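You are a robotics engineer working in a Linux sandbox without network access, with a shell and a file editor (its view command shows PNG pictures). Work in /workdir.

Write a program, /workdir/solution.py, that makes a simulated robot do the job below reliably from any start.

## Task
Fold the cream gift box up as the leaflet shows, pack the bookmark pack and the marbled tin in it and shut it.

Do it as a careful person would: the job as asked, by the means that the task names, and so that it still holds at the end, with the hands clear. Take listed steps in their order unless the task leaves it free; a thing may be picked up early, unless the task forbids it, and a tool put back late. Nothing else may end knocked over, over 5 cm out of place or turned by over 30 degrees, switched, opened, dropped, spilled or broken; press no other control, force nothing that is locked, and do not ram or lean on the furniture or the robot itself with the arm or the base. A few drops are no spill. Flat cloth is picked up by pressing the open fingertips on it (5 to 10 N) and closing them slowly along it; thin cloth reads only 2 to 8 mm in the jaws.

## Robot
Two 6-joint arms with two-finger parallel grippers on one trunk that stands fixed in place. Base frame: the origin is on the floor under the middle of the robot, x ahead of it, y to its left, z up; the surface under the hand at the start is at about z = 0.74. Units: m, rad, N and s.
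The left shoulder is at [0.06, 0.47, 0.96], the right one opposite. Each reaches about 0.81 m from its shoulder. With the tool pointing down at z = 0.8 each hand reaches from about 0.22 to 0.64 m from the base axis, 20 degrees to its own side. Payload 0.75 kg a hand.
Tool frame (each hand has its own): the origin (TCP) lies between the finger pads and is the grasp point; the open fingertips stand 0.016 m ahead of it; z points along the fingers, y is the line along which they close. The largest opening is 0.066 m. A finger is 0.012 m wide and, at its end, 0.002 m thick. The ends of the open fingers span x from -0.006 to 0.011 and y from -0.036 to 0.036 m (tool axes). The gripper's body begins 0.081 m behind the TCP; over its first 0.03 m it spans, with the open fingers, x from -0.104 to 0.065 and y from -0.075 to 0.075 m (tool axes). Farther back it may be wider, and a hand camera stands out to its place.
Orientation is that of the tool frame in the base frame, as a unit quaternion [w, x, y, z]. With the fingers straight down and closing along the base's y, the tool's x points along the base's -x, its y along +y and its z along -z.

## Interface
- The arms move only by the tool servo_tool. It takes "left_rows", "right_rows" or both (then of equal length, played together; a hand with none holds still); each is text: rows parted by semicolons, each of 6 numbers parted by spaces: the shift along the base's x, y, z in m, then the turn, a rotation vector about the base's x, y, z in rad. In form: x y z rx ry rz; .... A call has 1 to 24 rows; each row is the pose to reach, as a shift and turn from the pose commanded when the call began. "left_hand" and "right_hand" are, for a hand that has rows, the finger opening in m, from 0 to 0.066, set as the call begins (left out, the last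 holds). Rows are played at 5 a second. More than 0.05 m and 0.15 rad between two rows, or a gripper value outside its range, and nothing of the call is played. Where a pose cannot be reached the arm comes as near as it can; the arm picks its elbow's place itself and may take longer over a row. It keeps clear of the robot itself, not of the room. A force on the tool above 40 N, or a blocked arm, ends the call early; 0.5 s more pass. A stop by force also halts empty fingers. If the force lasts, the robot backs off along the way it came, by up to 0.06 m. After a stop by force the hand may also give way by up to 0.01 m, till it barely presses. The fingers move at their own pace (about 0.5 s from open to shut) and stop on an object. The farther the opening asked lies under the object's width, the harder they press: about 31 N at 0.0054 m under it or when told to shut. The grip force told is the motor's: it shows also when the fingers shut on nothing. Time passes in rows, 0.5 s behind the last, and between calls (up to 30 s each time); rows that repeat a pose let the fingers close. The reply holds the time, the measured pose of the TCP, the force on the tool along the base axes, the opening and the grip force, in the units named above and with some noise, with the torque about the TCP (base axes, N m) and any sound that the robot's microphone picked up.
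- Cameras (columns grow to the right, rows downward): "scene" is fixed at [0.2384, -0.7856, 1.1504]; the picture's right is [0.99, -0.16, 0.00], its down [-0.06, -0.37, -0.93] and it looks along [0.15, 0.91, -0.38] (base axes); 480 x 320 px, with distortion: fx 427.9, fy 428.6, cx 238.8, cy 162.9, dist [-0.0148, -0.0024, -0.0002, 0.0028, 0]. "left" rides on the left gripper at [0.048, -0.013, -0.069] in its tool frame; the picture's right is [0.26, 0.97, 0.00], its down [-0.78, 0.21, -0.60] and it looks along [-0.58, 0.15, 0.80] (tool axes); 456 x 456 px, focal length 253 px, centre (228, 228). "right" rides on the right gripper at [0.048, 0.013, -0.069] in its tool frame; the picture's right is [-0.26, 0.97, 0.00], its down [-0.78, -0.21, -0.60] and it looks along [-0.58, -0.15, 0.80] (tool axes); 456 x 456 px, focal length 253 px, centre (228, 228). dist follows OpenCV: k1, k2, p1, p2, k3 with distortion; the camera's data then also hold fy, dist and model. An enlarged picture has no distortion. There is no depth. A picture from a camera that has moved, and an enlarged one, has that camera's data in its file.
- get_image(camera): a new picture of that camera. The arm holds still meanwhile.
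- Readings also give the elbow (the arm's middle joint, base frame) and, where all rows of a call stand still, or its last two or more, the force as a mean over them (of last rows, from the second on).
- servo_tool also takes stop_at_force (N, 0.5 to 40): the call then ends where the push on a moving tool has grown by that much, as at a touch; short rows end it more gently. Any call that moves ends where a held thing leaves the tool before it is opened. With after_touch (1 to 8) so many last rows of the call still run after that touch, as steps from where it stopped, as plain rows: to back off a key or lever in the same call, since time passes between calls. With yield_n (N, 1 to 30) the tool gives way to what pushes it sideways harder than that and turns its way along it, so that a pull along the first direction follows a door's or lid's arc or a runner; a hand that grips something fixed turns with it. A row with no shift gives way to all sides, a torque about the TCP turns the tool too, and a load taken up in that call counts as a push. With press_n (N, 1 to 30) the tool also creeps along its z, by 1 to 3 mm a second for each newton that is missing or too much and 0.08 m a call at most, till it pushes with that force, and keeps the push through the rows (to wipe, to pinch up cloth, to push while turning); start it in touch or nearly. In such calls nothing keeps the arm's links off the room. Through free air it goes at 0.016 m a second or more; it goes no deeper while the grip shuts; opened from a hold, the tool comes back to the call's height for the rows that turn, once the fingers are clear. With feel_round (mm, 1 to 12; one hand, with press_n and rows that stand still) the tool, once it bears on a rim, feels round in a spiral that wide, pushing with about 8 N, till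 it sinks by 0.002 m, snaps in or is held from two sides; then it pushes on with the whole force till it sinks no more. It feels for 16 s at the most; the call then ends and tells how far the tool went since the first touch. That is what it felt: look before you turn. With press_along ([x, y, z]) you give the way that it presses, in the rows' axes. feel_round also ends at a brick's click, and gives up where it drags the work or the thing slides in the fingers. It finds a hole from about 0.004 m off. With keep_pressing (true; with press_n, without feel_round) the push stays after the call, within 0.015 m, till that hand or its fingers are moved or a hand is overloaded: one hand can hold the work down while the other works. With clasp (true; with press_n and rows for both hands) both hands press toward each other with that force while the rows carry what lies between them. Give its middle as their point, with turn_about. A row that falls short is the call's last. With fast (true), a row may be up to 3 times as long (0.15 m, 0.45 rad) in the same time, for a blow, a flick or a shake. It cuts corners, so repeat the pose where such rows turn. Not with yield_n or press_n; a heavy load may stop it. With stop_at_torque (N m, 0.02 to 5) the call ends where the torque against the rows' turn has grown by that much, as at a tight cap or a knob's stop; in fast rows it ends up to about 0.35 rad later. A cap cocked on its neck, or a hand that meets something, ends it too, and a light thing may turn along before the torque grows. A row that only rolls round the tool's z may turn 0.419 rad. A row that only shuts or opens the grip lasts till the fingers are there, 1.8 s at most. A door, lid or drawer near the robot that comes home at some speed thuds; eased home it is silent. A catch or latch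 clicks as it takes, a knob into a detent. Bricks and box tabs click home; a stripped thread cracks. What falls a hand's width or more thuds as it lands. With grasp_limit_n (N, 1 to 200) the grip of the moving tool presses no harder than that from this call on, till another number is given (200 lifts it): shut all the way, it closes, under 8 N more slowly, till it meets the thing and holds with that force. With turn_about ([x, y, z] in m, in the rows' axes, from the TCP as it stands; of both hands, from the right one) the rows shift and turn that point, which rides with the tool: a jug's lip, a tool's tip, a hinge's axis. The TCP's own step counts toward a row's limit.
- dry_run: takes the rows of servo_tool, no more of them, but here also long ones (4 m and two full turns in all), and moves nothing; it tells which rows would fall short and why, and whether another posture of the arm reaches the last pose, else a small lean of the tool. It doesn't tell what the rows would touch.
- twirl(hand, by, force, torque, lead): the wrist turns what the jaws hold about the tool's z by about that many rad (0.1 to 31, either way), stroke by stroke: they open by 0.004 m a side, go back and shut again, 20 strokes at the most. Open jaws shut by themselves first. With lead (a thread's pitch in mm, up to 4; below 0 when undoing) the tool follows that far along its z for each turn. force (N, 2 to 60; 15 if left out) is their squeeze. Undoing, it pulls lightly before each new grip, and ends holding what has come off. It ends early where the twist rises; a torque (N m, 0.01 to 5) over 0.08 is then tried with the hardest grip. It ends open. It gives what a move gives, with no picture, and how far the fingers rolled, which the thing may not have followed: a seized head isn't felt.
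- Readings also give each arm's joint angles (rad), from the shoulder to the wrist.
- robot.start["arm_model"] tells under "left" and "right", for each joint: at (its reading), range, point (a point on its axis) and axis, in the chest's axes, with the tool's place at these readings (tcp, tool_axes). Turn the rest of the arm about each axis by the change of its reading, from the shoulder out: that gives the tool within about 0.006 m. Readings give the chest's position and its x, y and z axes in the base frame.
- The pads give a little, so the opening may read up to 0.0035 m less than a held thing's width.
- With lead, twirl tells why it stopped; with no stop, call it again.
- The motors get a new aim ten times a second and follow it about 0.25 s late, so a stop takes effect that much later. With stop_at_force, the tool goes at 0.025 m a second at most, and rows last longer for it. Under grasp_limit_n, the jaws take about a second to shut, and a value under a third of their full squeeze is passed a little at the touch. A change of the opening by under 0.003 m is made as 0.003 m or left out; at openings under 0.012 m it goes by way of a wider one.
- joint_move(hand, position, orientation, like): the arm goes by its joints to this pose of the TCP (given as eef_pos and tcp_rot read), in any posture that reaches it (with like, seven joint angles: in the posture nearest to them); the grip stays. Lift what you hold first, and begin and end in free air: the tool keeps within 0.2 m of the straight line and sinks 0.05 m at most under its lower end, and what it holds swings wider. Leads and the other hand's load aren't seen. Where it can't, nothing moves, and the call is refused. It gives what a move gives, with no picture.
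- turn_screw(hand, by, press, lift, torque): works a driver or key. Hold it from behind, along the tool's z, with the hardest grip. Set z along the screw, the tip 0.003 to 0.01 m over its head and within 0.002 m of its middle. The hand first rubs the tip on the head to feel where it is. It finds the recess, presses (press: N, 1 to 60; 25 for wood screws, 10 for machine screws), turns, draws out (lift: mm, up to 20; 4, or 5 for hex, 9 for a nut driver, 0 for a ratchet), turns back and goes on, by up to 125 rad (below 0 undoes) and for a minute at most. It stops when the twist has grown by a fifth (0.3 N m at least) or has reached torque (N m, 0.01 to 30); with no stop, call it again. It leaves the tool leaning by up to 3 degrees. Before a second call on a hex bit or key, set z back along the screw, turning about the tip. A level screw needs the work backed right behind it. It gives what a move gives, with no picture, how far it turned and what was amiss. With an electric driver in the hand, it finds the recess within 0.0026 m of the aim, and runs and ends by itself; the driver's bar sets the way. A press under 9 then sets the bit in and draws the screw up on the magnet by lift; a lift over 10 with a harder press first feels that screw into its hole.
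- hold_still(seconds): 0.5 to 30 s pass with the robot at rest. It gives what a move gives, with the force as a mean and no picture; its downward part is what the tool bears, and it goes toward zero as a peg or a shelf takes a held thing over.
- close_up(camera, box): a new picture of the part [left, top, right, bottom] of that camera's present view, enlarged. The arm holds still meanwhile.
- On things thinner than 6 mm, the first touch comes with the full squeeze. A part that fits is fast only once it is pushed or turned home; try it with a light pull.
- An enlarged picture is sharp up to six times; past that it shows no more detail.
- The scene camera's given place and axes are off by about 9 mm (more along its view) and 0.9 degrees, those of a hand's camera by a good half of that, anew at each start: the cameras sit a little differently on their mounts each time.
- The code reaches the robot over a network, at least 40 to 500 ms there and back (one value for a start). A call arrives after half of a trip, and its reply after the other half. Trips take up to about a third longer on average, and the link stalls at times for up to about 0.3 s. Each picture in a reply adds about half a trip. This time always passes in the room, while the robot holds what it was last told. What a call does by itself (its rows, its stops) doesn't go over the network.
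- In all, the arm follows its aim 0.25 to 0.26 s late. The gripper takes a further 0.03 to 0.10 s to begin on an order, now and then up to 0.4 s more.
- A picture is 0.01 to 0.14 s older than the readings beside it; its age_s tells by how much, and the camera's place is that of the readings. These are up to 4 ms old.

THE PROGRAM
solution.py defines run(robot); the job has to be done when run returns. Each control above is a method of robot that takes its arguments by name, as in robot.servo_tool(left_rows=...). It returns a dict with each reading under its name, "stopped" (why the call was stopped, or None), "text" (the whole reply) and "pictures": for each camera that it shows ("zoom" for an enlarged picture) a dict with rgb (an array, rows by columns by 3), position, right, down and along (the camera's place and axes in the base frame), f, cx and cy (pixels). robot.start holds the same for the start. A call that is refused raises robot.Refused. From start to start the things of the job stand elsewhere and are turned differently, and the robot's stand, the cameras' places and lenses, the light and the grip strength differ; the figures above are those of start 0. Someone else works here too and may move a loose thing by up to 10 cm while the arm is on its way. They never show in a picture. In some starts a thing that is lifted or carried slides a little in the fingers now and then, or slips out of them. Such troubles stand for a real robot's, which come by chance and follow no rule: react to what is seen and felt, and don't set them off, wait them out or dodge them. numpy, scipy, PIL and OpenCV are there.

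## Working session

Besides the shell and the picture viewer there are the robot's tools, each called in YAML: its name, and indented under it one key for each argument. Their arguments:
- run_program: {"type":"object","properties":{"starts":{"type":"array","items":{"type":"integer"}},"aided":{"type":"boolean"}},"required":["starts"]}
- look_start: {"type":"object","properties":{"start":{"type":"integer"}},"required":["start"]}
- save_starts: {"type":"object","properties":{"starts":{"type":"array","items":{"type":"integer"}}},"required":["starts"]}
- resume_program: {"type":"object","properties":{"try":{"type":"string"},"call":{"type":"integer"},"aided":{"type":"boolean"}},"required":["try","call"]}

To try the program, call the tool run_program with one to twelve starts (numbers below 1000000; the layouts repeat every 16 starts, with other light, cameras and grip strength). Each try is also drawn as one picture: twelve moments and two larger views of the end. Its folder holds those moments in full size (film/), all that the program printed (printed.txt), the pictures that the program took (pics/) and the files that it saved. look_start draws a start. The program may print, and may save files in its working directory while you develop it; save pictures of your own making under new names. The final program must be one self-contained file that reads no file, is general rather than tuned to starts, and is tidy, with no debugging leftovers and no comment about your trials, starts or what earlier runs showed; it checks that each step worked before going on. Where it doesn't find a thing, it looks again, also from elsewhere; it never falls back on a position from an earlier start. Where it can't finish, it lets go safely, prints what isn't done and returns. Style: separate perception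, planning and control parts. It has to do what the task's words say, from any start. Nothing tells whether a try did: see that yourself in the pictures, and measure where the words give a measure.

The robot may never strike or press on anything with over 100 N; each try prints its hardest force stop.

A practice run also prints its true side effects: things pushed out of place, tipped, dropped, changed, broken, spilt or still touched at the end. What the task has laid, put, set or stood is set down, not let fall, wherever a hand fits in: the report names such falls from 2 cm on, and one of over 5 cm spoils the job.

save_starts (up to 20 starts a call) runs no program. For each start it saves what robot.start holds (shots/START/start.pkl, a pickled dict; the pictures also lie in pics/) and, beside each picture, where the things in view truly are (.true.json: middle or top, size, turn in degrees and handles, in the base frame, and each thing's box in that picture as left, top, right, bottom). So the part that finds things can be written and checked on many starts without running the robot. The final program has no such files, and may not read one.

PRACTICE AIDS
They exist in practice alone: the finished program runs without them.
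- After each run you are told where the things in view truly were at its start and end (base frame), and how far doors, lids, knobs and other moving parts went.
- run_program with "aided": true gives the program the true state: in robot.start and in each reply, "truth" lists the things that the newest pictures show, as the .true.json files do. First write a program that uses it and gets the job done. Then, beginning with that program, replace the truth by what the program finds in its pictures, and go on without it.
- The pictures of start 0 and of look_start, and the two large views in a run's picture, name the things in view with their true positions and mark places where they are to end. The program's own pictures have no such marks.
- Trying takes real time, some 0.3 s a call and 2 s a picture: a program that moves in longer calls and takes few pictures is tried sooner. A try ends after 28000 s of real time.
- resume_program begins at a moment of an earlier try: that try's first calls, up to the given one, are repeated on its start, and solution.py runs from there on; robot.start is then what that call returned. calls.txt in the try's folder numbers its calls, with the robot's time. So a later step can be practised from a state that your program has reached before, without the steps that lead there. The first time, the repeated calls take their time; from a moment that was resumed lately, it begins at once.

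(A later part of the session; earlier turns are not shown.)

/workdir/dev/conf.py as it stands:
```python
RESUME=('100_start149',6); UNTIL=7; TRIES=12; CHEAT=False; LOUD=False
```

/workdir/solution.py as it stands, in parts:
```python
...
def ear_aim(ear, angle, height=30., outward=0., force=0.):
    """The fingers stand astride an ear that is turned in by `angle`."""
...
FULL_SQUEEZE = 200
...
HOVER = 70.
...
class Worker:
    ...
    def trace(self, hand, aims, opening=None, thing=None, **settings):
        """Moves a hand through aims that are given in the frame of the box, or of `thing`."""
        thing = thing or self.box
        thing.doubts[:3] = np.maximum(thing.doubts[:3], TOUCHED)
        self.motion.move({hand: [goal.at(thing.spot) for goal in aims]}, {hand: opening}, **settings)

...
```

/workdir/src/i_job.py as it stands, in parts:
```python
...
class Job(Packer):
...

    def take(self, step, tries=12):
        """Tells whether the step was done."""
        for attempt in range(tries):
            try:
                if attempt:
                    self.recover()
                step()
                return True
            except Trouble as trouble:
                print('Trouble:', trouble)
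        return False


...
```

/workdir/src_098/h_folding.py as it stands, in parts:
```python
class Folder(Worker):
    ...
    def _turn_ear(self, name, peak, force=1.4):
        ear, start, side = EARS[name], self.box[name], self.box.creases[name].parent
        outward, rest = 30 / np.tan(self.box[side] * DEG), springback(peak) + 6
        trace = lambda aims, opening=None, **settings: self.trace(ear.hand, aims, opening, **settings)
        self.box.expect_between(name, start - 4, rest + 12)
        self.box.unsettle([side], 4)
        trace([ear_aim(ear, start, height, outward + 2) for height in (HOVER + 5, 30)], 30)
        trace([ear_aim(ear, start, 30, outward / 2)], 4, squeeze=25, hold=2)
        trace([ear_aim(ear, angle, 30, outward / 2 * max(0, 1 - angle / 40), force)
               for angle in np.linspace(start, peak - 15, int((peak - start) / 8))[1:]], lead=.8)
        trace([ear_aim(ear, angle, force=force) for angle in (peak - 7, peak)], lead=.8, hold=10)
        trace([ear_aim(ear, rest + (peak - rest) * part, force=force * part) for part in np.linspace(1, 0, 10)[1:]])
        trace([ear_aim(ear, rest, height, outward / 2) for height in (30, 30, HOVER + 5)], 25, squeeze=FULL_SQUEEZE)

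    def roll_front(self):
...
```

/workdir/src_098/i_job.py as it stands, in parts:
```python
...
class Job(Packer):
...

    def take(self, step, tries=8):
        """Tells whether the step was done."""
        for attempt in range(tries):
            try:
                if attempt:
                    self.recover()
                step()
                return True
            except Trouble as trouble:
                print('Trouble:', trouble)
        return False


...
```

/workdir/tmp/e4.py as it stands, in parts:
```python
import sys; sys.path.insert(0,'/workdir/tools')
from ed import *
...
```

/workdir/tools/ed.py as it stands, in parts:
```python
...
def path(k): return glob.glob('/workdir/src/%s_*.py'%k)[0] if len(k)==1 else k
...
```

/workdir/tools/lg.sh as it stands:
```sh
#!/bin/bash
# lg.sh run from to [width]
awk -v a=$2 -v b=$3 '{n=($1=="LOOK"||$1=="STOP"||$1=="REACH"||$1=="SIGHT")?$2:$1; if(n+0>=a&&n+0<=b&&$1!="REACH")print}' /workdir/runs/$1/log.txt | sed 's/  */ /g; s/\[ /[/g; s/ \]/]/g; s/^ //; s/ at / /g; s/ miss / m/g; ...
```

```bash
cd /workdir && r=$(ls runs | tail -1); echo $r; tools/lg.sh $r 260 330 175 | grep -v "^LOOK" | sed -E 's/ g[0-9]+//; s/ (nbe|fbe|in|ri|fr)=[-0-9]+//g' | grep -E " w[0-9]\.| w1[0-9]\.| w2[0-9]\.|STOP"; echo "RESUME=('100_start156',6); UNTIL=7; TRIES=12; CHEAT=False; LOUD=False" > dev/conf.py
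```

```text
102_start149
274 t463 R n3 [-97.6 -106.2 28.2] m[0.6 -1. -1.8] w29.9 F[1. 3. 4.] | ns=82
275 t464 R n3 [-93.4 -104.7 28.3] m[0.8 0.5 -1.7] w5.8 F[-4. -9. 1.] | ns=82
276 t468 R n18 [-65.3 -31.6 20.4] m[-1.9 0.3 0.4] w5.8 F[-5. -13. 2.] | ns=86 nfe=139
277 t472 R n12 [-73.9 -24.9 19.5] m[-1.5 0.8 -0.5] w5.8 F[-3. -9. 4.] | ns=81 nfe=153
278 t474 R n9 [-49.6 -66. 19.2] m[0.1 0.9 -0.8] w5.8 F[6. 13. -5.] | ns=79 nfe=86
279 t476 R n4 [-51.6 -67.4 77.3] m[0.1 -0.5 2.3] w24.7 F[-0. -1. -5.] | ns=79 nfe=85
286 t487 R n3 [98.5 -105.9 32.3] m[-0.7 -0.9 2.3] w29.7 F[1. 1. 4.] | ns=79 nfe=85 fs=85 ffe=-5
287 t489 R n3 [97. -104.5 31.3] m[0.9 0.5 1.3] w5.4 F[3. 3. -4.] | ns=79 nfe=85 fs=85 ffe=-4
288 t494 R n24 [57.5 -35.7 21.4] m[-5.9 -3.7 1.4] w5.6 F[-11. -15. 3.] | ns=79 nfe=85 fs=88 ffe=126
289 t495 R n2 [64.6 -29.3 21.5] m[1.2 2.7 1.5] w5.6 F[-0. 1. 1.] | ns=79 nfe=85 fs=86 ffe=138
290 t499 R n13 [67. -28. 16.7] m[-5.5 -2.2 -3.3] w6.8 F[11. 12. -1.] | ba=-2 li=2 ns=79 nfe=85 fs=81 ffe=140
291 t501 R n10 [59.2 -35.6 21.7] m[9.5 31.2 1.7] w4.1 F[-12. -16. 2.] | ns=79 nfe=85 fs=82 ffe=127
STOP 291 row 6 (right hand): the held thing left the tool; 
292 t503 L n6 [-0.5 106. 6.7] m[-0.6 -2.2 1.7] w59.6 F[1. -0. 19.] R n6 [49.7 -67.2 13.4] m[-0. -0.3 -6.6] w4.0 F[9. 15. -4.] g1 | ns=79 nfe=85 fs=86 ffe=83 fbe
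293 t504 R n4 [49.4 -67.2 70.1] m[-1.3 -0.3 -4.9] w24.8 F[1. -0. -6.] | ns=79 nfe=85 fs=86 ffe=80
```

resume_program:
  try: "100_start156"
  call: 230
  aided: true

```text
start 156: the program ran to its end; ended at 430 s after 41 calls; force stops 0; side effects: none; picture: runs/103_start156/film.png
truly, at the start (base frame, m): cream gift box middle [0.387, 0.029, 0.741], turned 2.0 degrees; bookmark pack middle [0.295, -0.261, 0.749], turned -161.0 degrees; cream gift box inside top [0.387, 0.031, 0.743], turned 2.0 degrees; marbled tin middle [0.39, -0.251, 0.75], turned 44.0 degrees; cream gift box inner wall middle [0.391, -0.115, 0.741], turned to 0.0 degrees (shut 90.0, open 0.0); cream gift box wall top middle [0.39, -0.088, 0.741], turned to -0.0 degrees (shut 90.0, open 0.0); cream gift box front wall middle [0.389, -0.061, 0.741], turned to -0.0 degrees (shut 90.0, open 0.0); cream gift box left front ear middle [0.274, -0.067, 0.741], turned to -0.0 degrees (shut 90.0, open 0.0); cream gift box left side middle [0.272, 0.026, 0.741], turned to 0.0 degrees (shut 90.0, open 0.0); cream gift box left back ear middle [0.269, 0.115, 0.741], turned to 0.0 degrees (shut 90.0, open 0.0); cream gift box right front ear middle [0.504, -0.06, 0.741], turned to -0.0 degrees (shut 90.0, open 0.0); cream gift box back wall middle [0.384, 0.119, 0.741], turned to -0.0 degrees (shut 90.0, open 0.0); cream gift box left lid wing middle [0.277, 0.204, 0.741], turned to 0.0 degrees (shut 90.0, open 0.0); cream gift box lid middle [0.382, 0.204, 0.741], turned to -0.0 degrees (shut 90.0, open 0.0); cream gift box right side middle [0.502, 0.032, 0.741], turned to 0.0 degrees (shut 90.0, open 0.0); cream gift box right back ear middle [0.499, 0.122, 0.741],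 turned to 0.0 degrees (shut 90.0, open 0.0)
truly, at the end (base frame, m): cream gift box middle [0.388, 0.001, 0.742], turned 1.0 degrees; bookmark pack middle [0.295, -0.261, 0.749], turned -161.0 degrees; cream gift box inside top [0.388, 0.002, 0.743], turned 1.0 degrees; marbled tin middle [0.39, -0.251, 0.75], turned 44.0 degrees; cream gift box right front ear middle [0.453, -0.066, 0.766], turned to 81.5 degrees (shut 90.0, open 0.0); cream gift box front wall middle [0.389, -0.09, 0.742], turned to 0.2 degrees (shut 90.0, open 0.0); cream gift box wall top middle [0.39, -0.117, 0.742], turned to 8.0 degrees (shut 90.0, open 0.0); cream gift box inner wall middle [0.39, -0.143, 0.745], turned to -0.9 degrees (shut 90.0, open 0.0); cream gift box right side middle [0.481, 0.002, 0.765], turned to 87.3 degrees (shut 90.0, open 0.0); cream gift box left front ear middle [0.323, -0.067, 0.769], turned to 83.9 degrees (shut 90.0, open 0.0); cream gift box right back ear middle [0.453, 0.066, 0.766], turned to 88.4 degrees (shut 90.0, open 0.0); cream gift box left side middle [0.293, -0.001, 0.765], turned to 82.3 degrees (shut 90.0, open 0.0); cream gift box lid flap middle [0.383, 0.256, 0.742], turned to 0.0 degrees (shut 90.0, open 0.0); cream gift box back wall middle [0.386, 0.091, 0.742], turned to -0.1 degrees (shut 90.0, open 0.0); cream gift box left back ear middle [0.318, 0.063, 0.768], turned to 89.4 degrees (shut 90.0, open 0.0); cream gift box lid middle [0.385, 0.176, 0.742], turned to 0.2 degrees (shut 90.0, open 0.0)
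truly, parts that move: cream gift box inner wall turns from 90 (shut) to 0 (open) degrees: 0 at the start, -1.4 to 14.8 on the way, -0.9 at the end; cream gift box wall top turns from 90 (shut) to 0 (open) degrees: -0 at the start, -0.1 to 28.2 on the way, 8 at the end; cream gift box front wall turns from 90 (shut) to 0 (open) degrees: -0 at the start, -3.9 to 0.8 on the way, 0.2 at the end; cream gift box left front ear turns from 90 (shut) to 0 (open) degrees: -0 at the start, -24.3 to 152 on the way, 83.9 at the end; cream gift box left side turns from 90 (shut) to 0 (open) degrees: 0 at the start, 0 to 144.8 on the way, 82.3 at the end; cream gift box left back ear turns from 90 (shut) to 0 (open) degrees: 0 at the start, -24.2 to 161.1 on the way, 89.4 at the end; cream gift box right front ear turns from 90 (shut) to 0 (open) degrees: -0 at the start, -36.2 to 146.8 on the way, 81.5 at the end; cream gift box back wall turns from 90 (shut) to 0 (open) degrees: -0 at the start, -3 to 0.5 on the way, -0.1 at the end
6 in @230-271 t430 [388.7   1.4   1.9] ri=8 ns=82 nfe=84 nbe=89 fs=87 ffe=82 fbe=88
```

```bash
cd /workdir && r=$(ls runs | tail -1); echo $r; tools/lg.sh $r 230 330 175 | grep -v "^LOOK" | sed -E 's/ g[0-9]+//; s/ (nbe|fbe|in|ri|fr)=[-0-9]+//g' | grep -E " w[0-9]\.| w1[0-9]\.| w2[0-9]\.|STOP"
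```

```text
103_start156
249 t386 R n3 [-99. -105.2 29.6] m[-0.2 -0.4 -0.4] w8.4 F[-6. -8. 1.] | ns=84 nfe=-9
250 t390 R n19 [-65.4 -30.9 21.9] m[-2. 1.1 1.9] w4.8 F[-6. -10. 2.] | ns=87 nfe=139
251 t393 R n12 [-73. -23.3 20.3] m[-0.6 2.4 0.3] w4.8 F[-5. -10. 3.] | ns=83 nfe=152
252 t396 R n9 [-48.4 -68.2 18.3] m[1.2 -1.3 -1.7] w4.8 F[8. 11. -5.] | ns=82 nfe=84
253 t397 R n4 [-50.4 -68.6 74.2] m[0.6 -1.7 -0.8] w24.6 F[0. -0. -6.] | ns=82 nfe=84
260 t407 R n3 [106.5 -101.6 32.3] m[0.3 2. 2.3] w29.7 F[2. 1. 3.] | fs=86 ffe=-17
261 t408 R n3 [103.4 -102.8 27.6] m[-0.2 0.8 -2.4] w9.2 F[17. 10. -5.] | fs=86 ffe=-16
262 t413 R n20 [63.6 -31.1 22.2] m[0.2 0.8 2.2] w4.5 F[-15. -14. 2.] | nfe=84 fs=86 ffe=136
263 t416 R n13 [71.5 -25.9 21.] m[-0.9 -0.1 1.] w3.6 F[15. 13. -1.] | ba=-3 li=2 fs=81 ffe=147
264 t419 R n10 [48.4 -65.3 17.1] m[-1.3 1.6 -2.9] w2.0 F[12. 14. -7.] | nfe=84 fs=92 ffe=86
265 t420 R n4 [49.5 -65.8 73.1] m[-0.8 1.1 -1.9] w24.9 F[1. 0. -5.] | nfe=84 fs=87 ffe=82
```

```bash
cd /workdir && cp src_098/h_folding.py src/h_folding.py && cp src_098/i_job.py src/i_job.py && python3 - <<'E'
import sys; sys.path.insert(0,'/workdir/tools'); from ed import *
sub('h','''        trace([ear_aim(ear, rest + (peak - rest) * part, force=force * part) for part in np.linspace(1, 0, 10)[1:]])
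        trace([ear_aim(ear, rest, height, outward / 2) for height in (30, 30, HOVER + 5)], 25, squeeze=FULL_SQUEEZE)
''','''        # Sinking on the way back keeps the ear's tip down, and with it the side upright.
        trace([ear_aim(ear, rest + (peak - rest) * part, 24 + 6 * part, force=force * part)
               for part in np.linspace(1, 0, 10)[1:]])
        trace([ear_aim(ear, rest, height, outward / 2) for height in (24, 24, HOVER + 5)], 25, squeeze=FULL_SQUEEZE)
''')
sub('i','def take(self, step, tries=8):','def take(self, step, tries=12):')
E
tools/build.sh && cp solution.py tmp/solution_104.py && diff tmp/solution_098.py solution.py; python3 tmp/unused.py; awk 'length>120' solution.py | wc -l
```

```text
1820c1820
<         self.motion.move(paths, step=22, turn_step=4, lead=.8)
---
>         self.motion.move(paths, step=14, turn_step=2.6, lead=.8)
1938,1939c1938,1941
<         trace([ear_aim(ear, rest + (peak - rest) * part, force=force * part) for part in np.linspace(1, 0, 10)[1:]])
<         trace([ear_aim(ear, rest, height, outward / 2) for height in (30, 30, HOVER + 5)], 25, squeeze=FULL_SQUEEZE)
---
>         # Sinking on the way back keeps the ear's tip down, and with it the side upright.
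>         trace([ear_aim(ear, rest + (peak - rest) * part, 24 + 6 * part, force=force * part)
>                for part in np.linspace(1, 0, 10)[1:]])
>         trace([ear_aim(ear, rest, height, outward / 2) for height in (24, 24, HOVER + 5)], 25, squeeze=FULL_SQUEEZE)
2308c2310
<     def take(self, step, tries=8):
---
>     def take(self, step, tries=12):
['__getitem__']
set()
0
```

run_program:
  starts: [164,165,166,167,168,169,170,171,172,173,174,175]

```text
start 164: the program ran to its end; ended at 986 s after 504 calls; force stops 0; side effects: none; picture: runs/104_start164/film.png
truly, at the start (base frame, m): cream gift box middle [0.434, 0.026, 0.741], turned -26.0 degrees; bookmark pack middle [0.569, -0.234, 0.749], turned 89.0 degrees; cream gift box inside top [0.435, 0.028, 0.743], turned -26.0 degrees; marbled tin middle [0.411, -0.24, 0.75], turned -14.0 degrees; cream gift box left side middle [0.331, 0.077, 0.741], turned to 0.0 degrees (shut 90.0, open 0.0); cream gift box left front ear middle [0.29, -0.006, 0.741], turned to -0.0 degrees (shut 90.0, open 0.0); cream gift box left back ear middle [0.37, 0.157, 0.741], turned to 0.0 degrees (shut 90.0, open 0.0); cream gift box front wall middle [0.395, -0.055, 0.741], turned to -0.0 degrees (shut 90.0, open 0.0); cream gift box wall top middle [0.383, -0.079, 0.741], turned to -0.0 degrees (shut 90.0, open 0.0); cream gift box back wall middle [0.474, 0.107, 0.741], turned to -0.0 degrees (shut 90.0, open 0.0); cream gift box inner wall middle [0.371, -0.103, 0.741], turned to 0.0 degrees (shut 90.0, open 0.0); cream gift box left lid wing middle [0.418, 0.232, 0.741], turned to 0.0 degrees (shut 90.0, open 0.0); cream gift box right side middle [0.538, -0.024, 0.741], turned to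 0.0 degrees (shut 90.0, open 0.0); cream gift box lid middle [0.511, 0.184, 0.741], turned to -0.0 degrees (shut 90.0, open 0.0); cream gift box right front ear middle [0.497, -0.107, 0.741], turned to -0.0 degrees (shut 90.0, open 0.0); cream gift box right back ear middle [0.577, 0.056, 0.741], turned to 0.0 degrees (shut 90.0, open 0.0)
truly, at the end (base frame, m): cream gift box middle [0.379, -0.018, 0.741], turned 1.0 degrees; bookmark pack middle [0.346, -0.019, 0.752], turned -178.0 degrees; cream gift box inside top [0.379, -0.017, 0.743], turned 1.0 degrees; cream gift box wall top middle [0.38, -0.082, 0.789], turned to 87.6 degrees (shut 90.0, open 0.0); cream gift box front wall middle [0.381, -0.085, 0.765], turned to 89.4 degrees (shut 90.0, open 0.0); cream gift box inner wall middle [0.38, -0.078, 0.766], turned to 91.6 degrees (shut 90.0, open 0.0); cream gift box lid flap middle [0.38, -0.073, 0.768], turned to 86.4 degrees (shut 90.0, open 0.0); cream gift box back wall middle [0.377, 0.049, 0.765], turned to 87.3 degrees (shut 90.0, open 0.0); cream gift box left back ear middle [0.312, 0.044, 0.765], turned to 89.4 degrees (shut 90.0, open 0.0); cream gift box lid middle [0.379, -0.011, 0.788], turned to 93.2 degrees (shut 90.0, open 0.0); cream gift box left lid wing middle [0.291, -0.016, 0.77], turned to 88.7 degrees (shut 90.0, open 0.0); cream gift box left side middle [0.287, -0.021, 0.765], turned to 89.2 degrees (shut 90.0, open 0.0); cream gift box right back ear middle [0.442, 0.047, 0.765], turned to 89.4 degrees (shut 90.0, open 0.0); cream gift box right lid wing middle [0.464, -0.012, 0.77], turned to 95.7 degrees (shut 90.0, open 0.0); cream gift box right side middle [0.47, -0.016, 0.765], turned to 89.9 degrees (shut 90.0, open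 0.0)
truly, parts that move: cream gift box left side turns from 90 (shut) to 0 (open) degrees: 0 at the start, 0 to 145 on the way, 89.2 at the end; cream gift box left front ear turns from 90 (shut) to 0 (open) degrees: -0 at the start, -24.6 to 150.3 on the way, 89.6 at the end; cream gift box left back ear turns from 90 (shut) to 0 (open) degrees: 0 at the start, -24.6 to 160.5 on the way, 89.4 at the end; cream gift box front wall turns from 90 (shut) to 0 (open) degrees: -0 at the start, -0.2 to 91 on the way, 89.4 at the end; cream gift box wall top turns from 90 (shut) to 0 (open) degrees: -0 at the start, -0.2 to 97.7 on the way, 87.6 at the end; cream gift box back wall turns from 90 (shut) to 0 (open) degrees: -0 at the start, -10.4 to 90.5 on the way, 87.3 at the end; cream gift box inner wall turns from 90 (shut) to 0 (open) degrees: 0 at the start, -1.4 to 108.4 on the way, 91.6 at the end; cream gift box left lid wing turns from 90 (shut) to 0 (open) degrees: 0 at the start, 0 to 163.8 on the way, 88.7 at the end
The box is folded, packed and shut.

start 165: the program ran to its end; ended at 1333 s after 803 calls; force stops 0; side effects: none; picture: runs/104_start165/film.png
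truly, at the start (base frame, m): cream gift box middle [0.522, 0.221, 0.741], turned -16.0 degrees; bookmark pack middle [0.48, -0.01, 0.749], turned -91.0 degrees; cream gift box inside top [0.523, 0.223, 0.743], turned -16.0 degrees; marbled tin middle [0.35, 0.049, 0.75], turned -18.0 degrees; cream gift box left side middle [0.411, 0.252, 0.741], turned to 0.0 degrees (shut 90.0, open 0.0); cream gift box left front ear middle [0.387, 0.163, 0.741], turned to -0.0 degrees (shut 90.0, open 0.0); cream gift box left back ear middle [0.436, 0.339, 0.741], turned to 0.0 degrees (shut 90.0, open 0.0); cream gift box front wall middle [0.498, 0.134, 0.741], turned to -0.0 degrees (shut 90.0, open 0.0); cream gift box wall top middle [0.491, 0.109, 0.741], turned to -0.0 degrees (shut 90.0, open 0.0); cream gift box inner wall middle [0.484, 0.083, 0.741], turned to -0.0 degrees (shut 90.0, open 0.0); cream gift box back wall middle [0.547, 0.308, 0.741], turned to -0.0 degrees (shut 90.0, open 0.0); cream gift box left lid wing middle [0.469, 0.421, 0.741], turned to 0.0 degrees (shut 90.0, open 0.0); cream gift box lid middle [0.569, 0.39, 0.741], turned to -0.0 degrees (shut 90.0, open 0.0); cream gift box right side middle [0.633, 0.191, 0.741], turned to 0.0 degrees (shut 90.0, open 0.0); cream gift box right front ear middle [0.608, 0.102, 0.741], turned to -0.0 degrees (shut 90.0, open 0.0)
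truly, at the end (base frame, m): cream gift box middle [0.375, -0.017, 0.741], turned -1.0 degrees; bookmark pack middle [0.424, -0.315, 0.749], turned -132.0 degrees; cream gift box inside top [0.375, -0.016, 0.743], turned -1.0 degrees; marbled tin middle [0.505, -0.343, 0.75], turned -19.0 degrees; cream gift box lid flap middle [0.378, 0.181, 0.867], turned to 52.2 degrees (shut 90.0, open 0.0); cream gift box left lid wing middle [0.29, 0.126, 0.825], turned to 89.9 degrees (shut 90.0, open 0.0); cream gift box lid middle [0.377, 0.134, 0.81], turned to 0.1 degrees (shut 90.0, open 0.0); cream gift box right lid wing middle [0.462, 0.124, 0.825], turned to 97.9 degrees (shut 90.0, open 0.0); cream gift box wall top middle [0.374, -0.081, 0.789], turned to 79.3 degrees (shut 90.0, open 0.0); cream gift box front wall middle [0.374, -0.084, 0.765], turned to 89.5 degrees (shut 90.0, open 0.0); cream gift box inner wall middle [0.374, -0.077, 0.767], turned to 99.7 degrees (shut 90.0, open 0.0); cream gift box back wall middle [0.376, 0.068, 0.756], turned to 38.9 degrees (shut 90.0, open 0.0); cream gift box right front ear middle [0.437, -0.081, 0.766], turned to 89.6 degrees (shut 90.0, open 0.0); cream gift box left back ear middle [0.31, 0.047, 0.766], turned to 89.4 degrees (shut 90.0, open 0.0); cream gift box right back ear middle [0.442, 0.046, 0.766], turned to 88.3 degrees (shut 90.0, open 0.0); cream gift box left side middle [0.283, -0.016, 0.765], turned to 88.7 degrees (shut 90.0, open 0.0)
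truly, parts that move: cream gift box left side turns from 90 (shut) to 0 (open) degrees: 0 at the start, 0 to 139.2 on the way, 88.7 at the end; cream gift box left front ear turns from 90 (shut) to 0 (open) degrees: -0 at the start, -9.8 to 153 on the way, 89.6 at the end; cream gift box left back ear turns from 90 (shut) to 0 (open) degrees: 0 at the start, -9.7 to 161.4 on the way, 89.4 at the end; cream gift box front wall turns from 90 (shut) to 0 (open) degrees: -0 at the start, -0.1 to 92.6 on the way, 89.5 at the end; cream gift box wall top turns from 90 (shut) to 0 (open) degrees: -0 at the start, -0.1 to 97.7 on the way, 79.3 at the end; cream gift box inner wall turns from 90 (shut) to 0 (open) degrees: -0 at the start, -1.4 to 108.4 on the way, 99.7 at the end; cream gift box back wall turns from 90 (shut) to 0 (open) degrees: -0 at the start, -6.3 to 87.9 on the way, 38.9 at the end; cream gift box left lid wing turns from 90 (shut) to 0 (open) degrees: 0 at the start, 0 to 161.1 on the way, 89.9 at the end
Trouble: the tin cannot be made out
Trouble: the box does not show
Trouble: the box does not show
Trouble: the box does not show
Trouble: the box does not show
Trouble: the box does not show
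Trouble: the box does not show
Trouble: the box does not show
Trouble: the box does not show
Trouble: the box does not show
Trouble: the box does not show
Trouble: the box does not show
Trouble: the box does not show
Not done: pack the bookmark pack, pack the tin, shut the box

start 166: the program ran to its end; ended at 954 s after 591 calls; force stops 1, the hardest at 40 N; side effects: none; picture: runs/104_start166/film.png
truly, at the start (base frame, m): cream gift box middle [0.478, 0.05, 0.741], turned -28.0 degrees; bookmark pack middle [0.583, -0.241, 0.749], turned 134.0 degrees; cream gift box inside top [0.479, 0.051, 0.743], turned -28.0 degrees; marbled tin middle [0.423, -0.223, 0.75], turned -40.0 degrees; cream gift box left side middle [0.376, 0.104, 0.741], turned to 0.0 degrees (shut 90.0, open 0.0); cream gift box left front ear middle [0.333, 0.022, 0.742], turned to 0.0 degrees (shut 90.0, open 0.0); cream gift box left back ear middle [0.419, 0.183, 0.741], turned to 0.0 degrees (shut 90.0, open 0.0); cream gift box front wall middle [0.435, -0.03, 0.742], turned to 0.0 degrees (shut 90.0, open 0.0); cream gift box wall top middle [0.423, -0.054, 0.742], turned to -0.0 degrees (shut 90.0, open 0.0); cream gift box inner wall middle [0.41, -0.077, 0.742], turned to -0.0 degrees (shut 90.0, open 0.0); cream gift box back wall middle [0.52, 0.129, 0.741], turned to 0.0 degrees (shut 90.0, open 0.0); cream gift box left lid wing middle [0.47, 0.256, 0.741], turned to 0.0 degrees (shut 90.0, open 0.0); cream gift box lid middle [0.56, 0.204, 0.741], turned to 0.0 degrees (shut 90.0, open 0.0); cream gift box right side middle [0.58, -0.005, 0.741], turned to -0.0 degrees (shut 90.0, open 0.0); cream gift box right front ear middle [0.536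, -0.086, 0.741], turned to -0.0 degrees (shut 90.0, open 0.0); cream gift box right back ear middle [0.622, 0.075, 0.741], turned to 0.0 degrees (shut 90.0, open 0.0)
truly, at the end (base frame, m): cream gift box middle [0.39, -0.027, 0.741], turned -3.0 degrees; bookmark pack middle [0.355, -0.024, 0.752], turned 178.0 degrees; cream gift box inside top [0.39, -0.025, 0.743], turned -3.0 degrees; cream gift box wall top middle [0.387, -0.091, 0.789], turned to 83.9 degrees (shut 90.0, open 0.0); cream gift box front wall middle [0.387, -0.094, 0.765], turned to 89.4 degrees (shut 90.0, open 0.0); cream gift box inner wall middle [0.387, -0.087, 0.766], turned to 95.3 degrees (shut 90.0, open 0.0); cream gift box lid flap middle [0.387, -0.082, 0.764], turned to 84.6 degrees (shut 90.0, open 0.0); cream gift box right front ear middle [0.449, -0.093, 0.765], turned to 89.6 degrees (shut 90.0, open 0.0); cream gift box left back ear middle [0.327, 0.039, 0.765], turned to 89.7 degrees (shut 90.0, open 0.0); cream gift box back wall middle [0.393, 0.04, 0.765], turned to 87.5 degrees (shut 90.0, open 0.0); cream gift box lid middle [0.39, -0.02, 0.786], turned to 95.0 degrees (shut 90.0, open 0.0); cream gift box left side middle [0.298, -0.023, 0.765], turned to 89.6 degrees (shut 90.0, open 0.0); cream gift box left lid wing middle [0.303, -0.018, 0.768], turned to 89.3 degrees (shut 90.0, open 0.0); cream gift box right back ear middle [0.458, 0.033, 0.765], turned to 89.7 degrees (shut 90.0, open 0.0); cream gift box right lid wing middle [0.475, -0.026, 0.768], turned to 96.5 degrees (shut 90.0, open 0.0); cream gift box right side middle [0.481, -0.031, 0.765], turned to 89.6 degrees (shut 90.0, open 0.0)
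truly, parts that move: cream gift box left side turns from 90 (shut) to 0 (open) degrees: 0 at the start, 0 to 140.5 on the way, 89.6 at the end; cream gift box left front ear turns from 90 (shut) to 0 (open) degrees: 0 at the start, -12.6 to 152.8 on the way, 89.6 at the end; cream gift box left back ear turns from 90 (shut) to 0 (open) degrees: 0 at the start, -12.5 to 159.8 on the way, 89.7 at the end; cream gift box front wall turns from 90 (shut) to 0 (open) degrees: 0 at the start, -1.5 to 91.3 on the way, 89.4 at the end; cream gift box wall top turns from 90 (shut) to 0 (open) degrees: -0 at the start, -0.2 to 98.2 on the way, 83.9 at the end; cream gift box inner wall turns from 90 (shut) to 0 (open) degrees: -0 at the start, -1.1 to 109.6 on the way, 95.3 at the end; cream gift box back wall turns from 90 (shut) to 0 (open) degrees: 0 at the start, -3.4 to 90.6 on the way, 87.5 at the end; cream gift box left lid wing turns from 90 (shut) to 0 (open) degrees: 0 at the start, 0 to 161.8 on the way, 89.3 at the end
Trouble: stopped in row 1 (left hand): the force on the tool passed its limit at 40 N (the readings are from after the stop); the commanded pose is now the measured one
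The box is folded, packed and shut.

start 167: the program ran to its end; ended at 1080 s after 569 calls; force stops 0; side effects: none; picture: runs/104_start167/film.png
truly, at the start (base frame, m): cream gift box middle [0.532, 0.281, 0.741], turned -23.0 degrees; bookmark pack middle [0.537, -0.024, 0.749], turned -117.0 degrees; marbled tin middle [0.352, 0.087, 0.75], turned -172.0 degrees; cream gift box left back ear middle [0.462, 0.409, 0.741], turned to 0.0 degrees (shut 90.0, open 0.0); cream gift box left side middle [0.426, 0.327, 0.741], turned to 0.0 degrees (shut 90.0, open 0.0); cream gift box left lid wing middle [0.507, 0.486, 0.741], turned to 0.0 degrees (shut 90.0, open 0.0); cream gift box left front ear middle [0.39, 0.242, 0.741], turned to -0.0 degrees (shut 90.0, open 0.0); cream gift box back wall middle [0.568, 0.364, 0.741], turned to -0.0 degrees (shut 90.0, open 0.0); cream gift box inner wall middle [0.475, 0.149, 0.741], turned to -0.0 degrees (shut 90.0, open 0.0); cream gift box lid middle [0.601, 0.442, 0.741], turned to -0.0 degrees (shut 90.0, open 0.0); cream gift box wall top middle [0.486, 0.174, 0.741], turned to -0.0 degrees (shut 90.0, open 0.0); cream gift box front wall middle [0.496, 0.198, 0.741], turned to -0.0 degrees (shut 90.0, open 0.0); cream gift box lid flap middle [0.633, 0.516, 0.741], turned to 0.0 degrees (shut 90.0, open 0.0); cream gift box right front ear middle [0.601, 0.151, 0.741], turned to -0.0 degrees (shut 90.0, open 0.0); cream gift box right back ear middle [0.673, 0.318, 0.741], turned to 0.0 degrees (shut 90.0, open 0.0); cream gift box right lid wing middle [0.698, 0.403, 0.741], turned to 0.0 degrees (shut 90.0, open 0.0)
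truly, at the end (base frame, m): cream gift box middle [0.391, -0.018, 0.741], turned -1.0 degrees; cream gift box inside top [0.391, -0.017, 0.743], turned -1.0 degrees; marbled tin middle [0.422, -0.017, 0.753], turned -137.0 degrees; cream gift box wall top middle [0.389, -0.082, 0.789], turned to 86.3 degrees (shut 90.0, open 0.0); cream gift box front wall middle [0.389, -0.085, 0.765], turned to 89.4 degrees (shut 90.0, open 0.0); cream gift box inner wall middle [0.389, -0.078, 0.766], turned to 92.9 degrees (shut 90.0, open 0.0); cream gift box lid flap middle [0.39, -0.074, 0.769], turned to 86.8 degrees (shut 90.0, open 0.0); cream gift box right front ear middle [0.452, -0.083, 0.765], turned to 89.6 degrees (shut 90.0, open 0.0); cream gift box left back ear middle [0.327, 0.047, 0.765], turned to 89.4 degrees (shut 90.0, open 0.0); cream gift box back wall middle [0.393, 0.049, 0.765], turned to 87.3 degrees (shut 90.0, open 0.0); cream gift box lid middle [0.391, -0.011, 0.788], turned to 92.8 degrees (shut 90.0, open 0.0); cream gift box right back ear middle [0.458, 0.044, 0.765], turned to 89.4 degrees (shut 90.0, open 0.0); cream gift box left lid wing middle [0.304, -0.012, 0.771], turned to 89.2 degrees (shut 90.0, open 0.0); cream gift box left side middle [0.299, -0.016, 0.765], turned to 89.2 degrees (shut 90.0, open 0.0); cream gift box right lid wing middle [0.476, -0.016, 0.771], turned to 95.7 degrees (shut 90.0, open 0.0); cream gift box right side middle [0.483, -0.021, 0.765], turned to 89.2 degrees (shut 90.0, open 0.0)
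truly, parts that move: cream gift box left back ear turns from 90 (shut) to 0 (open) degrees: 0 at the start, -20.6 to 162.3 on the way, 89.4 at the end; cream gift box left side turns from 90 (shut) to 0 (open) degrees: 0 at the start, -0.1 to 143.4 on the way, 89.2 at the end; cream gift box left lid wing turns from 90 (shut) to 0 (open) degrees: 0 at the start, 0 to 161.1 on the way, 89.2 at the end; cream gift box left front ear turns from 90 (shut) to 0 (open) degrees: -0 at the start, -20.6 to 152.8 on the way, 89.6 at the end; cream gift box back wall turns from 90 (shut) to 0 (open) degrees: -0 at the start, -6.2 to 90.5 on the way, 87.3 at the end; cream gift box inner wall turns from 90 (shut) to 0 (open) degrees: -0 at the start, -1.3 to 108.5 on the way, 92.9 at the end; cream gift box lid turns from 90 (shut) to 0 (open) degrees: -0 at the start, -0.3 to 92.8 on the way, 92.8 at the end; cream gift box wall top turns from 90 (shut) to 0 (open) degrees: -0 at the start, -0.1 to 98.3 on the way, 86.3 at the end
The box is folded, packed and shut.

start 168: the program ran to its end; ended at 817 s after 526 calls; force stops 1, the hardest at 40 N; side effects: none; picture: runs/104_start168/film.png
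truly, at the start (base frame, m): cream gift box middle [0.39, -0.01, 0.741], turned -25.0 degrees; bookmark pack middle [0.311, -0.255, 0.749], turned 165.0 degrees; cream gift box inside top [0.391, -0.008, 0.743], turned -25.0 degrees; marbled tin middle [0.498, -0.228, 0.75], turned -101.0 degrees; cream gift box left side middle [0.286, 0.039, 0.741], turned to 0.0 degrees (shut 90.0, open 0.0); cream gift box back wall middle [0.428, 0.072, 0.741], turned to -0.0 degrees (shut 90.0, open 0.0); cream gift box left back ear middle [0.324, 0.12, 0.741], turned to 0.0 degrees (shut 90.0, open 0.0); cream gift box front wall middle [0.352, -0.092, 0.741], turned to -0.0 degrees (shut 90.0, open 0.0); cream gift box wall top middle [0.34, -0.116, 0.741], turned to -0.0 degrees (shut 90.0, open 0.0); cream gift box lid middle [0.464, 0.149, 0.741], turned to -0.0 degrees (shut 90.0, open 0.0); cream gift box left lid wing middle [0.371, 0.196, 0.741], turned to 0.0 degrees (shut 90.0, open 0.0); cream gift box right side middle [0.494, -0.058, 0.741], turned to 0.0 degrees (shut 90.0, open 0.0); cream gift box inner wall middle [0.329, -0.14, 0.741], turned to 0.0 degrees (shut 90.0, open 0.0); cream gift box right back ear middle [0.532, 0.023, 0.741], turned to 0.0 degrees (shut 90.0, open 0.0); cream gift box right front ear middle [0.455, -0.142, 0.741], turned to -0.0 degrees (shut 90.0, open 0.0); cream gift box right lid wing middle [0.56, 0.107, 0.741], turned to 0.0 degrees (shut 90.0, open 0.0)
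truly, at the end (base frame, m): cream gift box middle [0.38, -0.03, 0.741], turned -2.0 degrees; bookmark pack middle [0.346, -0.028, 0.752], turned 177.0 degrees; cream gift box inside top [0.38, -0.028, 0.743], turned -2.0 degrees; marbled tin middle [0.411, -0.028, 0.753], turned -84.0 degrees; cream gift box wall top middle [0.377, -0.093, 0.789], turned to 86.2 degrees (shut 90.0, open 0.0); cream gift box left front ear middle [0.315, -0.091, 0.765], turned to 89.6 degrees (shut 90.0, open 0.0); cream gift box front wall middle [0.377, -0.097, 0.765], turned to 89.4 degrees (shut 90.0, open 0.0); cream gift box inner wall middle [0.378, -0.09, 0.766], turned to 92.9 degrees (shut 90.0, open 0.0); cream gift box lid flap middle [0.378, -0.085, 0.77], turned to 87.1 degrees (shut 90.0, open 0.0); cream gift box left back ear middle [0.317, 0.036, 0.765], turned to 89.4 degrees (shut 90.0, open 0.0); cream gift box back wall middle [0.383, 0.038, 0.765], turned to 87.3 degrees (shut 90.0, open 0.0); cream gift box lid middle [0.38, -0.023, 0.789], turned to 92.4 degrees (shut 90.0, open 0.0); cream gift box left lid wing middle [0.293, -0.022, 0.771], turned to 89.1 degrees (shut 90.0, open 0.0); cream gift box left side middle [0.288, -0.026, 0.765], turned to 89.1 degrees (shut 90.0, open 0.0); cream gift box right back ear middle [0.448, 0.031, 0.765], turned to 89.4 degrees (shut 90.0, open 0.0); cream gift box right lid wing middle [0.466, -0.029, 0.771], turned to 94.8 degrees (shut 90.0, open 0.0)
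truly, parts that move: cream gift box left side turns from 90 (shut) to 0 (open) degrees: 0 at the start, 0 to 146.8 on the way, 89.1 at the end; cream gift box back wall turns from 90 (shut) to 0 (open) degrees: -0 at the start, -11.6 to 90.5 on the way, 87.3 at the end; cream gift box left back ear turns from 90 (shut) to 0 (open) degrees: 0 at the start, -27.9 to 161.6 on the way, 89.4 at the end; cream gift box front wall turns from 90 (shut) to 0 (open) degrees: -0 at the start, -0.2 to 91.1 on the way, 89.4 at the end; cream gift box wall top turns from 90 (shut) to 0 (open) degrees: -0 at the start, -0.2 to 98.1 on the way, 86.2 at the end; cream gift box lid turns from 90 (shut) to 0 (open) degrees: -0 at the start, -0.2 to 92.4 on the way, 92.4 at the end; cream gift box left lid wing turns from 90 (shut) to 0 (open) degrees: 0 at the start, 0 to 161.6 on the way, 89.1 at the end; cream gift box right side turns from 90 (shut) to 0 (open) degrees: 0 at the start, 0 to 143.7 on the way, 89.1 at the end
Trouble: stopped in row 1 (left hand): the force on the tool passed its limit at 40 N (the readings are from after the stop); the commanded pose is now the measured one
The box is folded, packed and shut.

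start 169: the program ran to its end; ended at 891 s after 517 calls; force stops 0; side effects: none; picture: runs/104_start169/film.png
truly, at the start (base frame, m): cream gift box middle [0.414, 0.03, 0.741], turned -13.0 degrees; bookmark pack middle [0.54, -0.271, 0.749], turned -121.0 degrees; cream gift box inside top [0.415, 0.032, 0.743], turned -13.0 degrees; marbled tin middle [0.328, -0.308, 0.75], turned -54.0 degrees; cream gift box left side middle [0.302, 0.056, 0.741], turned to 0.0 degrees (shut 90.0, open 0.0); cream gift box left front ear middle [0.282, -0.034, 0.741], turned to -0.0 degrees (shut 90.0, open 0.0); cream gift box front wall middle [0.394, -0.058, 0.741], turned to -0.0 degrees (shut 90.0, open 0.0); cream gift box left back ear middle [0.323, 0.144, 0.741], turned to 0.0 degrees (shut 90.0, open 0.0); cream gift box back wall middle [0.435, 0.118, 0.741], turned to -0.0 degrees (shut 90.0, open 0.0); cream gift box wall top middle [0.388, -0.084, 0.741], turned to -0.0 degrees (shut 90.0, open 0.0); cream gift box inner wall middle [0.382, -0.11, 0.741], turned to 0.0 degrees (shut 90.0, open 0.0); cream gift box right side middle [0.527, 0.004, 0.741], turned to 0.0 degrees (shut 90.0, open 0.0); cream gift box left lid wing middle [0.353, 0.227, 0.741], turned to 0.0 degrees (shut 90.0, open 0.0); cream gift box lid middle [0.454, 0.201, 0.741], turned to -0.0 degrees (shut 90.0, open 0.0); cream gift box right front ear middle [0.506, -0.086, 0.741], turned to -0.0 degrees (shut 90.0, open 0.0); cream gift box right back ear middle [0.547, 0.092, 0.741], turned to 0.0 degrees (shut 90.0, open 0.0)
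truly, at the end (base frame, m): cream gift box middle [0.368, -0.014, 0.741], turned -3.0 degrees; bookmark pack middle [0.335, -0.012, 0.752], turned -3.0 degrees; cream gift box inside top [0.368, -0.012, 0.743], turned -3.0 degrees; marbled tin middle [0.4, -0.014, 0.753], turned -22.0 degrees; cream gift box wall top middle [0.365, -0.077, 0.789], turned to 81.8 degrees (shut 90.0, open 0.0); cream gift box front wall middle [0.364, -0.08, 0.765], turned to 89.4 degrees (shut 90.0, open 0.0); cream gift box inner wall middle [0.365, -0.073, 0.766], turned to 97.3 degrees (shut 90.0, open 0.0); cream gift box lid flap middle [0.365, -0.069, 0.766], turned to 85.4 degrees (shut 90.0, open 0.0); cream gift box right front ear middle [0.427, -0.08, 0.765], turned to 89.6 degrees (shut 90.0, open 0.0); cream gift box left back ear middle [0.307, 0.053, 0.765], turned to 89.7 degrees (shut 90.0, open 0.0); cream gift box back wall middle [0.372, 0.054, 0.765], turned to 87.4 degrees (shut 90.0, open 0.0); cream gift box lid middle [0.369, -0.007, 0.787], turned to 94.3 degrees (shut 90.0, open 0.0); cream gift box right back ear middle [0.437, 0.046, 0.765], turned to 89.4 degrees (shut 90.0, open 0.0); cream gift box left side middle [0.277, -0.008, 0.765], turned to 89.6 degrees (shut 90.0, open 0.0); cream gift box left lid wing middle [0.281, -0.004, 0.769], turned to 89.6 degrees (shut 90.0, open 0.0); cream gift box right lid wing middle [0.454, -0.014, 0.769], turned to 94.4 degrees (shut 90.0, open 0.0)
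truly, parts that move: cream gift box left side turns from 90 (shut) to 0 (open) degrees: 0 at the start, 0 to 143.4 on the way, 89.6 at the end; cream gift box left front ear turns from 90 (shut) to 0 (open) degrees: -0 at the start, -20.6 to 152.7 on the way, 89.6 at the end; cream gift box front wall turns from 90 (shut) to 0 (open) degrees: -0 at the start, -2.9 to 90.7 on the way, 89.4 at the end; cream gift box left back ear turns from 90 (shut) to 0 (open) degrees: 0 at the start, -20.5 to 163.5 on the way, 89.7 at the end; cream gift box back wall turns from 90 (shut) to 0 (open) degrees: -0 at the start, -9.2 to 90.6 on the way, 87.4 at the end; cream gift box wall top turns from 90 (shut) to 0 (open) degrees: -0 at the start, -0.1 to 98.1 on the way, 81.8 at the end; cream gift box inner wall turns from 90 (shut) to 0 (open) degrees: 0 at the start, -1.3 to 109.3 on the way, 97.3 at the end; cream gift box right side turns from 90 (shut) to 0 (open) degrees: 0 at the start, 0 to 145.9 on the way, 89.6 at the end
The box is folded, packed and shut.

start 170: the program ran to its end; ended at 1139 s after 626 calls; force stops 0; side effects: none; picture: runs/104_start170/film.png
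truly, at the start (base frame, m): cream gift box middle [0.504, 0.131, 0.741], turned 164.0 degrees; bookmark pack middle [0.597, -0.312, 0.749], turned -127.0 degrees; cream gift box inside top [0.504, 0.129, 0.743], turned 164.0 degrees; marbled tin middle [0.619, -0.211, 0.75], turned 50.0 degrees; cream gift box right back ear middle [0.369, 0.077, 0.741], turned to 0.0 degrees (shut 90.0, open 0.0); cream gift box right side middle [0.394, 0.163, 0.741], turned to 0.0 degrees (shut 90.0, open 0.0); cream gift box right lid wing middle [0.354, -0.011, 0.741], turned to 0.0 degrees (shut 90.0, open 0.0); cream gift box right front ear middle [0.42, 0.252, 0.741], turned to -0.0 degrees (shut 90.0, open 0.0); cream gift box back wall middle [0.479, 0.044, 0.741], turned to -0.0 degrees (shut 90.0, open 0.0); cream gift box lid middle [0.456, -0.037, 0.741], turned to -0.0 degrees (shut 90.0, open 0.0); cream gift box lid flap middle [0.433, -0.115, 0.741], turned to 0.0 degrees (shut 90.0, open 0.0); cream gift box front wall middle [0.53, 0.218, 0.741], turned to -0.0 degrees (shut 90.0, open 0.0); cream gift box wall top middle [0.537, 0.243, 0.741], turned to -0.0 degrees (shut 90.0, open 0.0); cream gift box inner wall middle [0.544, 0.269, 0.741], turned to 0.0 degrees (shut 90.0, open 0.0)
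truly, at the end (base frame, m): cream gift box middle [0.435, -0.011, 0.741], turned 2.0 degrees; cream gift box inside top [0.435, -0.009, 0.743], turned 2.0 degrees; marbled tin middle [0.465, -0.009, 0.753], turned 82.0 degrees; cream gift box wall top middle [0.437, -0.074, 0.789], turned to 89.0 degrees (shut 90.0, open 0.0); cream gift box left back ear middle [0.368, 0.051, 0.765], turned to 89.4 degrees (shut 90.0, open 0.0); cream gift box front wall middle [0.437, -0.077, 0.765], turned to 89.4 degrees (shut 90.0, open 0.0); cream gift box inner wall middle [0.437, -0.07, 0.766], turned to 90.1 degrees (shut 90.0, open 0.0); cream gift box back wall middle [0.433, 0.057, 0.765], turned to 87.5 degrees (shut 90.0, open 0.0); cream gift box lid flap middle [0.437, -0.066, 0.763], turned to 84.3 degrees (shut 90.0, open 0.0); cream gift box right front ear middle [0.499, -0.072, 0.765], turned to 89.6 degrees (shut 90.0, open 0.0); cream gift box left side middle [0.343, -0.013, 0.765], turned to 89.7 degrees (shut 90.0, open 0.0); cream gift box left lid wing middle [0.347, -0.008, 0.768], turned to 88.8 degrees (shut 90.0, open 0.0); cream gift box right back ear middle [0.498, 0.055, 0.765], turned to 89.5 degrees (shut 90.0, open 0.0); cream gift box lid middle [0.435, -0.004, 0.785], turned to 95.3 degrees (shut 90.0, open 0.0); cream gift box right lid wing middle [0.521, -0.003, 0.768], turned to 91.4 degrees (shut 90.0, open 0.0); cream gift box right side middle [0.527, -0.008, 0.765], turned to 89.7 degrees (shut 90.0, open 0.0)
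truly, parts that move: cream gift box right back ear turns from 90 (shut) to 0 (open) degrees: 0 at the start, -17.5 to 156.9 on the way, 89.5 at the end; cream gift box right side turns from 90 (shut) to 0 (open) degrees: 0 at the start, 0 to 142.4 on the way, 89.7 at the end; cream gift box right lid wing turns from 90 (shut) to 0 (open) degrees: 0 at the start, 0 to 157.1 on the way, 91.4 at the end; cream gift box right front ear turns from 90 (shut) to 0 (open) degrees: -0 at the start, -17.6 to 152.4 on the way, 89.6 at the end; cream gift box back wall turns from 90 (shut) to 0 (open) degrees: -0 at the start, -5.8 to 90.5 on the way, 87.5 at the end; cream gift box lid turns from 90 (shut) to 0 (open) degrees: -0 at the start, -0.1 to 95.3 on the way, 95.3 at the end; cream gift box lid flap turns from 90 (shut) to 0 (open) degrees: 0 at the start, 0 to 105.6 on the way, 84.3 at the end; cream gift box front wall turns from 90 (shut) to 0 (open) degrees: -0 at the start, -0.6 to 90.7 on the way, 89.4 at the end
The box is folded, packed and shut.

start 171: the program ran to its end; ended at 922 s after 512 calls; force stops 0; side effects: none; picture: runs/104_start171/film.png
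truly, at the start (base frame, m): cream gift box middle [0.447, 0.014, 0.741], turned -18.0 degrees; bookmark pack middle [0.624, -0.247, 0.749], turned -49.0 degrees; cream gift box inside top [0.448, 0.015, 0.743], turned -18.0 degrees; marbled tin middle [0.427, -0.264, 0.75], turned 122.0 degrees; cream gift box inner wall middle [0.403, -0.123, 0.741], turned to 0.0 degrees (shut 90.0, open 0.0); cream gift box wall top middle [0.411, -0.098, 0.741], turned to -0.0 degrees (shut 90.0, open 0.0); cream gift box front wall middle [0.419, -0.072, 0.741], turned to -0.0 degrees (shut 90.0, open 0.0); cream gift box left front ear middle [0.309, -0.038, 0.741], turned to -0.0 degrees (shut 90.0, open 0.0); cream gift box right front ear middle [0.528, -0.11, 0.741], turned to -0.0 degrees (shut 90.0, open 0.0); cream gift box left side middle [0.338, 0.049, 0.741], turned to 0.0 degrees (shut 90.0, open 0.0); cream gift box left back ear middle [0.366, 0.135, 0.741], turned to 0.0 degrees (shut 90.0, open 0.0); cream gift box back wall middle [0.475, 0.1, 0.741], turned to -0.0 degrees (shut 90.0, open 0.0); cream gift box left lid wing middle [0.403, 0.215, 0.741], turned to 0.0 degrees (shut 90.0, open 0.0); cream gift box right side middle [0.557, -0.022, 0.741], turned to 0.0 degrees (shut 90.0, open 0.0); cream gift box lid middle [0.501, 0.18, 0.741], turned to -0.0 degrees (shut 90.0, open 0.0); cream gift box right back ear middle [0.584, 0.063, 0.741], turned to 0.0 degrees (shut 90.0, open 0.0)
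truly, at the end (base frame, m): cream gift box middle [0.378, -0.028, 0.741], turned -2.0 degrees; bookmark pack middle [0.344, -0.03, 0.752], turned -2.0 degrees; cream gift box inside top [0.378, -0.026, 0.743], turned -2.0 degrees; cream gift box wall top middle [0.375, -0.092, 0.789], turned to 84.0 degrees (shut 90.0, open 0.0); cream gift box front wall middle [0.375, -0.095, 0.765], turned to 89.4 degrees (shut 90.0, open 0.0); cream gift box inner wall middle [0.375, -0.088, 0.766], turned to 95.0 degrees (shut 90.0, open 0.0); cream gift box lid flap middle [0.375, -0.083, 0.765], turned to 85.2 degrees (shut 90.0, open 0.0); cream gift box right front ear middle [0.437, -0.094, 0.765], turned to 89.6 degrees (shut 90.0, open 0.0); cream gift box left back ear middle [0.315, 0.038, 0.765], turned to 89.6 degrees (shut 90.0, open 0.0); cream gift box back wall middle [0.381, 0.04, 0.765], turned to 87.4 degrees (shut 90.0, open 0.0); cream gift box lid middle [0.378, -0.021, 0.786], turned to 94.5 degrees (shut 90.0, open 0.0); cream gift box left side middle [0.286, -0.024, 0.765], turned to 89.6 degrees (shut 90.0, open 0.0); cream gift box left lid wing middle [0.291, -0.02, 0.769], turned to 89.6 degrees (shut 90.0, open 0.0); cream gift box right back ear middle [0.445, 0.033, 0.765], turned to 89.4 degrees (shut 90.0, open 0.0); cream gift box right lid wing middle [0.464, -0.027, 0.769], turned to 93.5 degrees (shut 90.0, open 0.0); cream gift box right side middle [0.469, -0.032, 0.765], turned to 89.6 degrees (shut 90.0, open 0.0)
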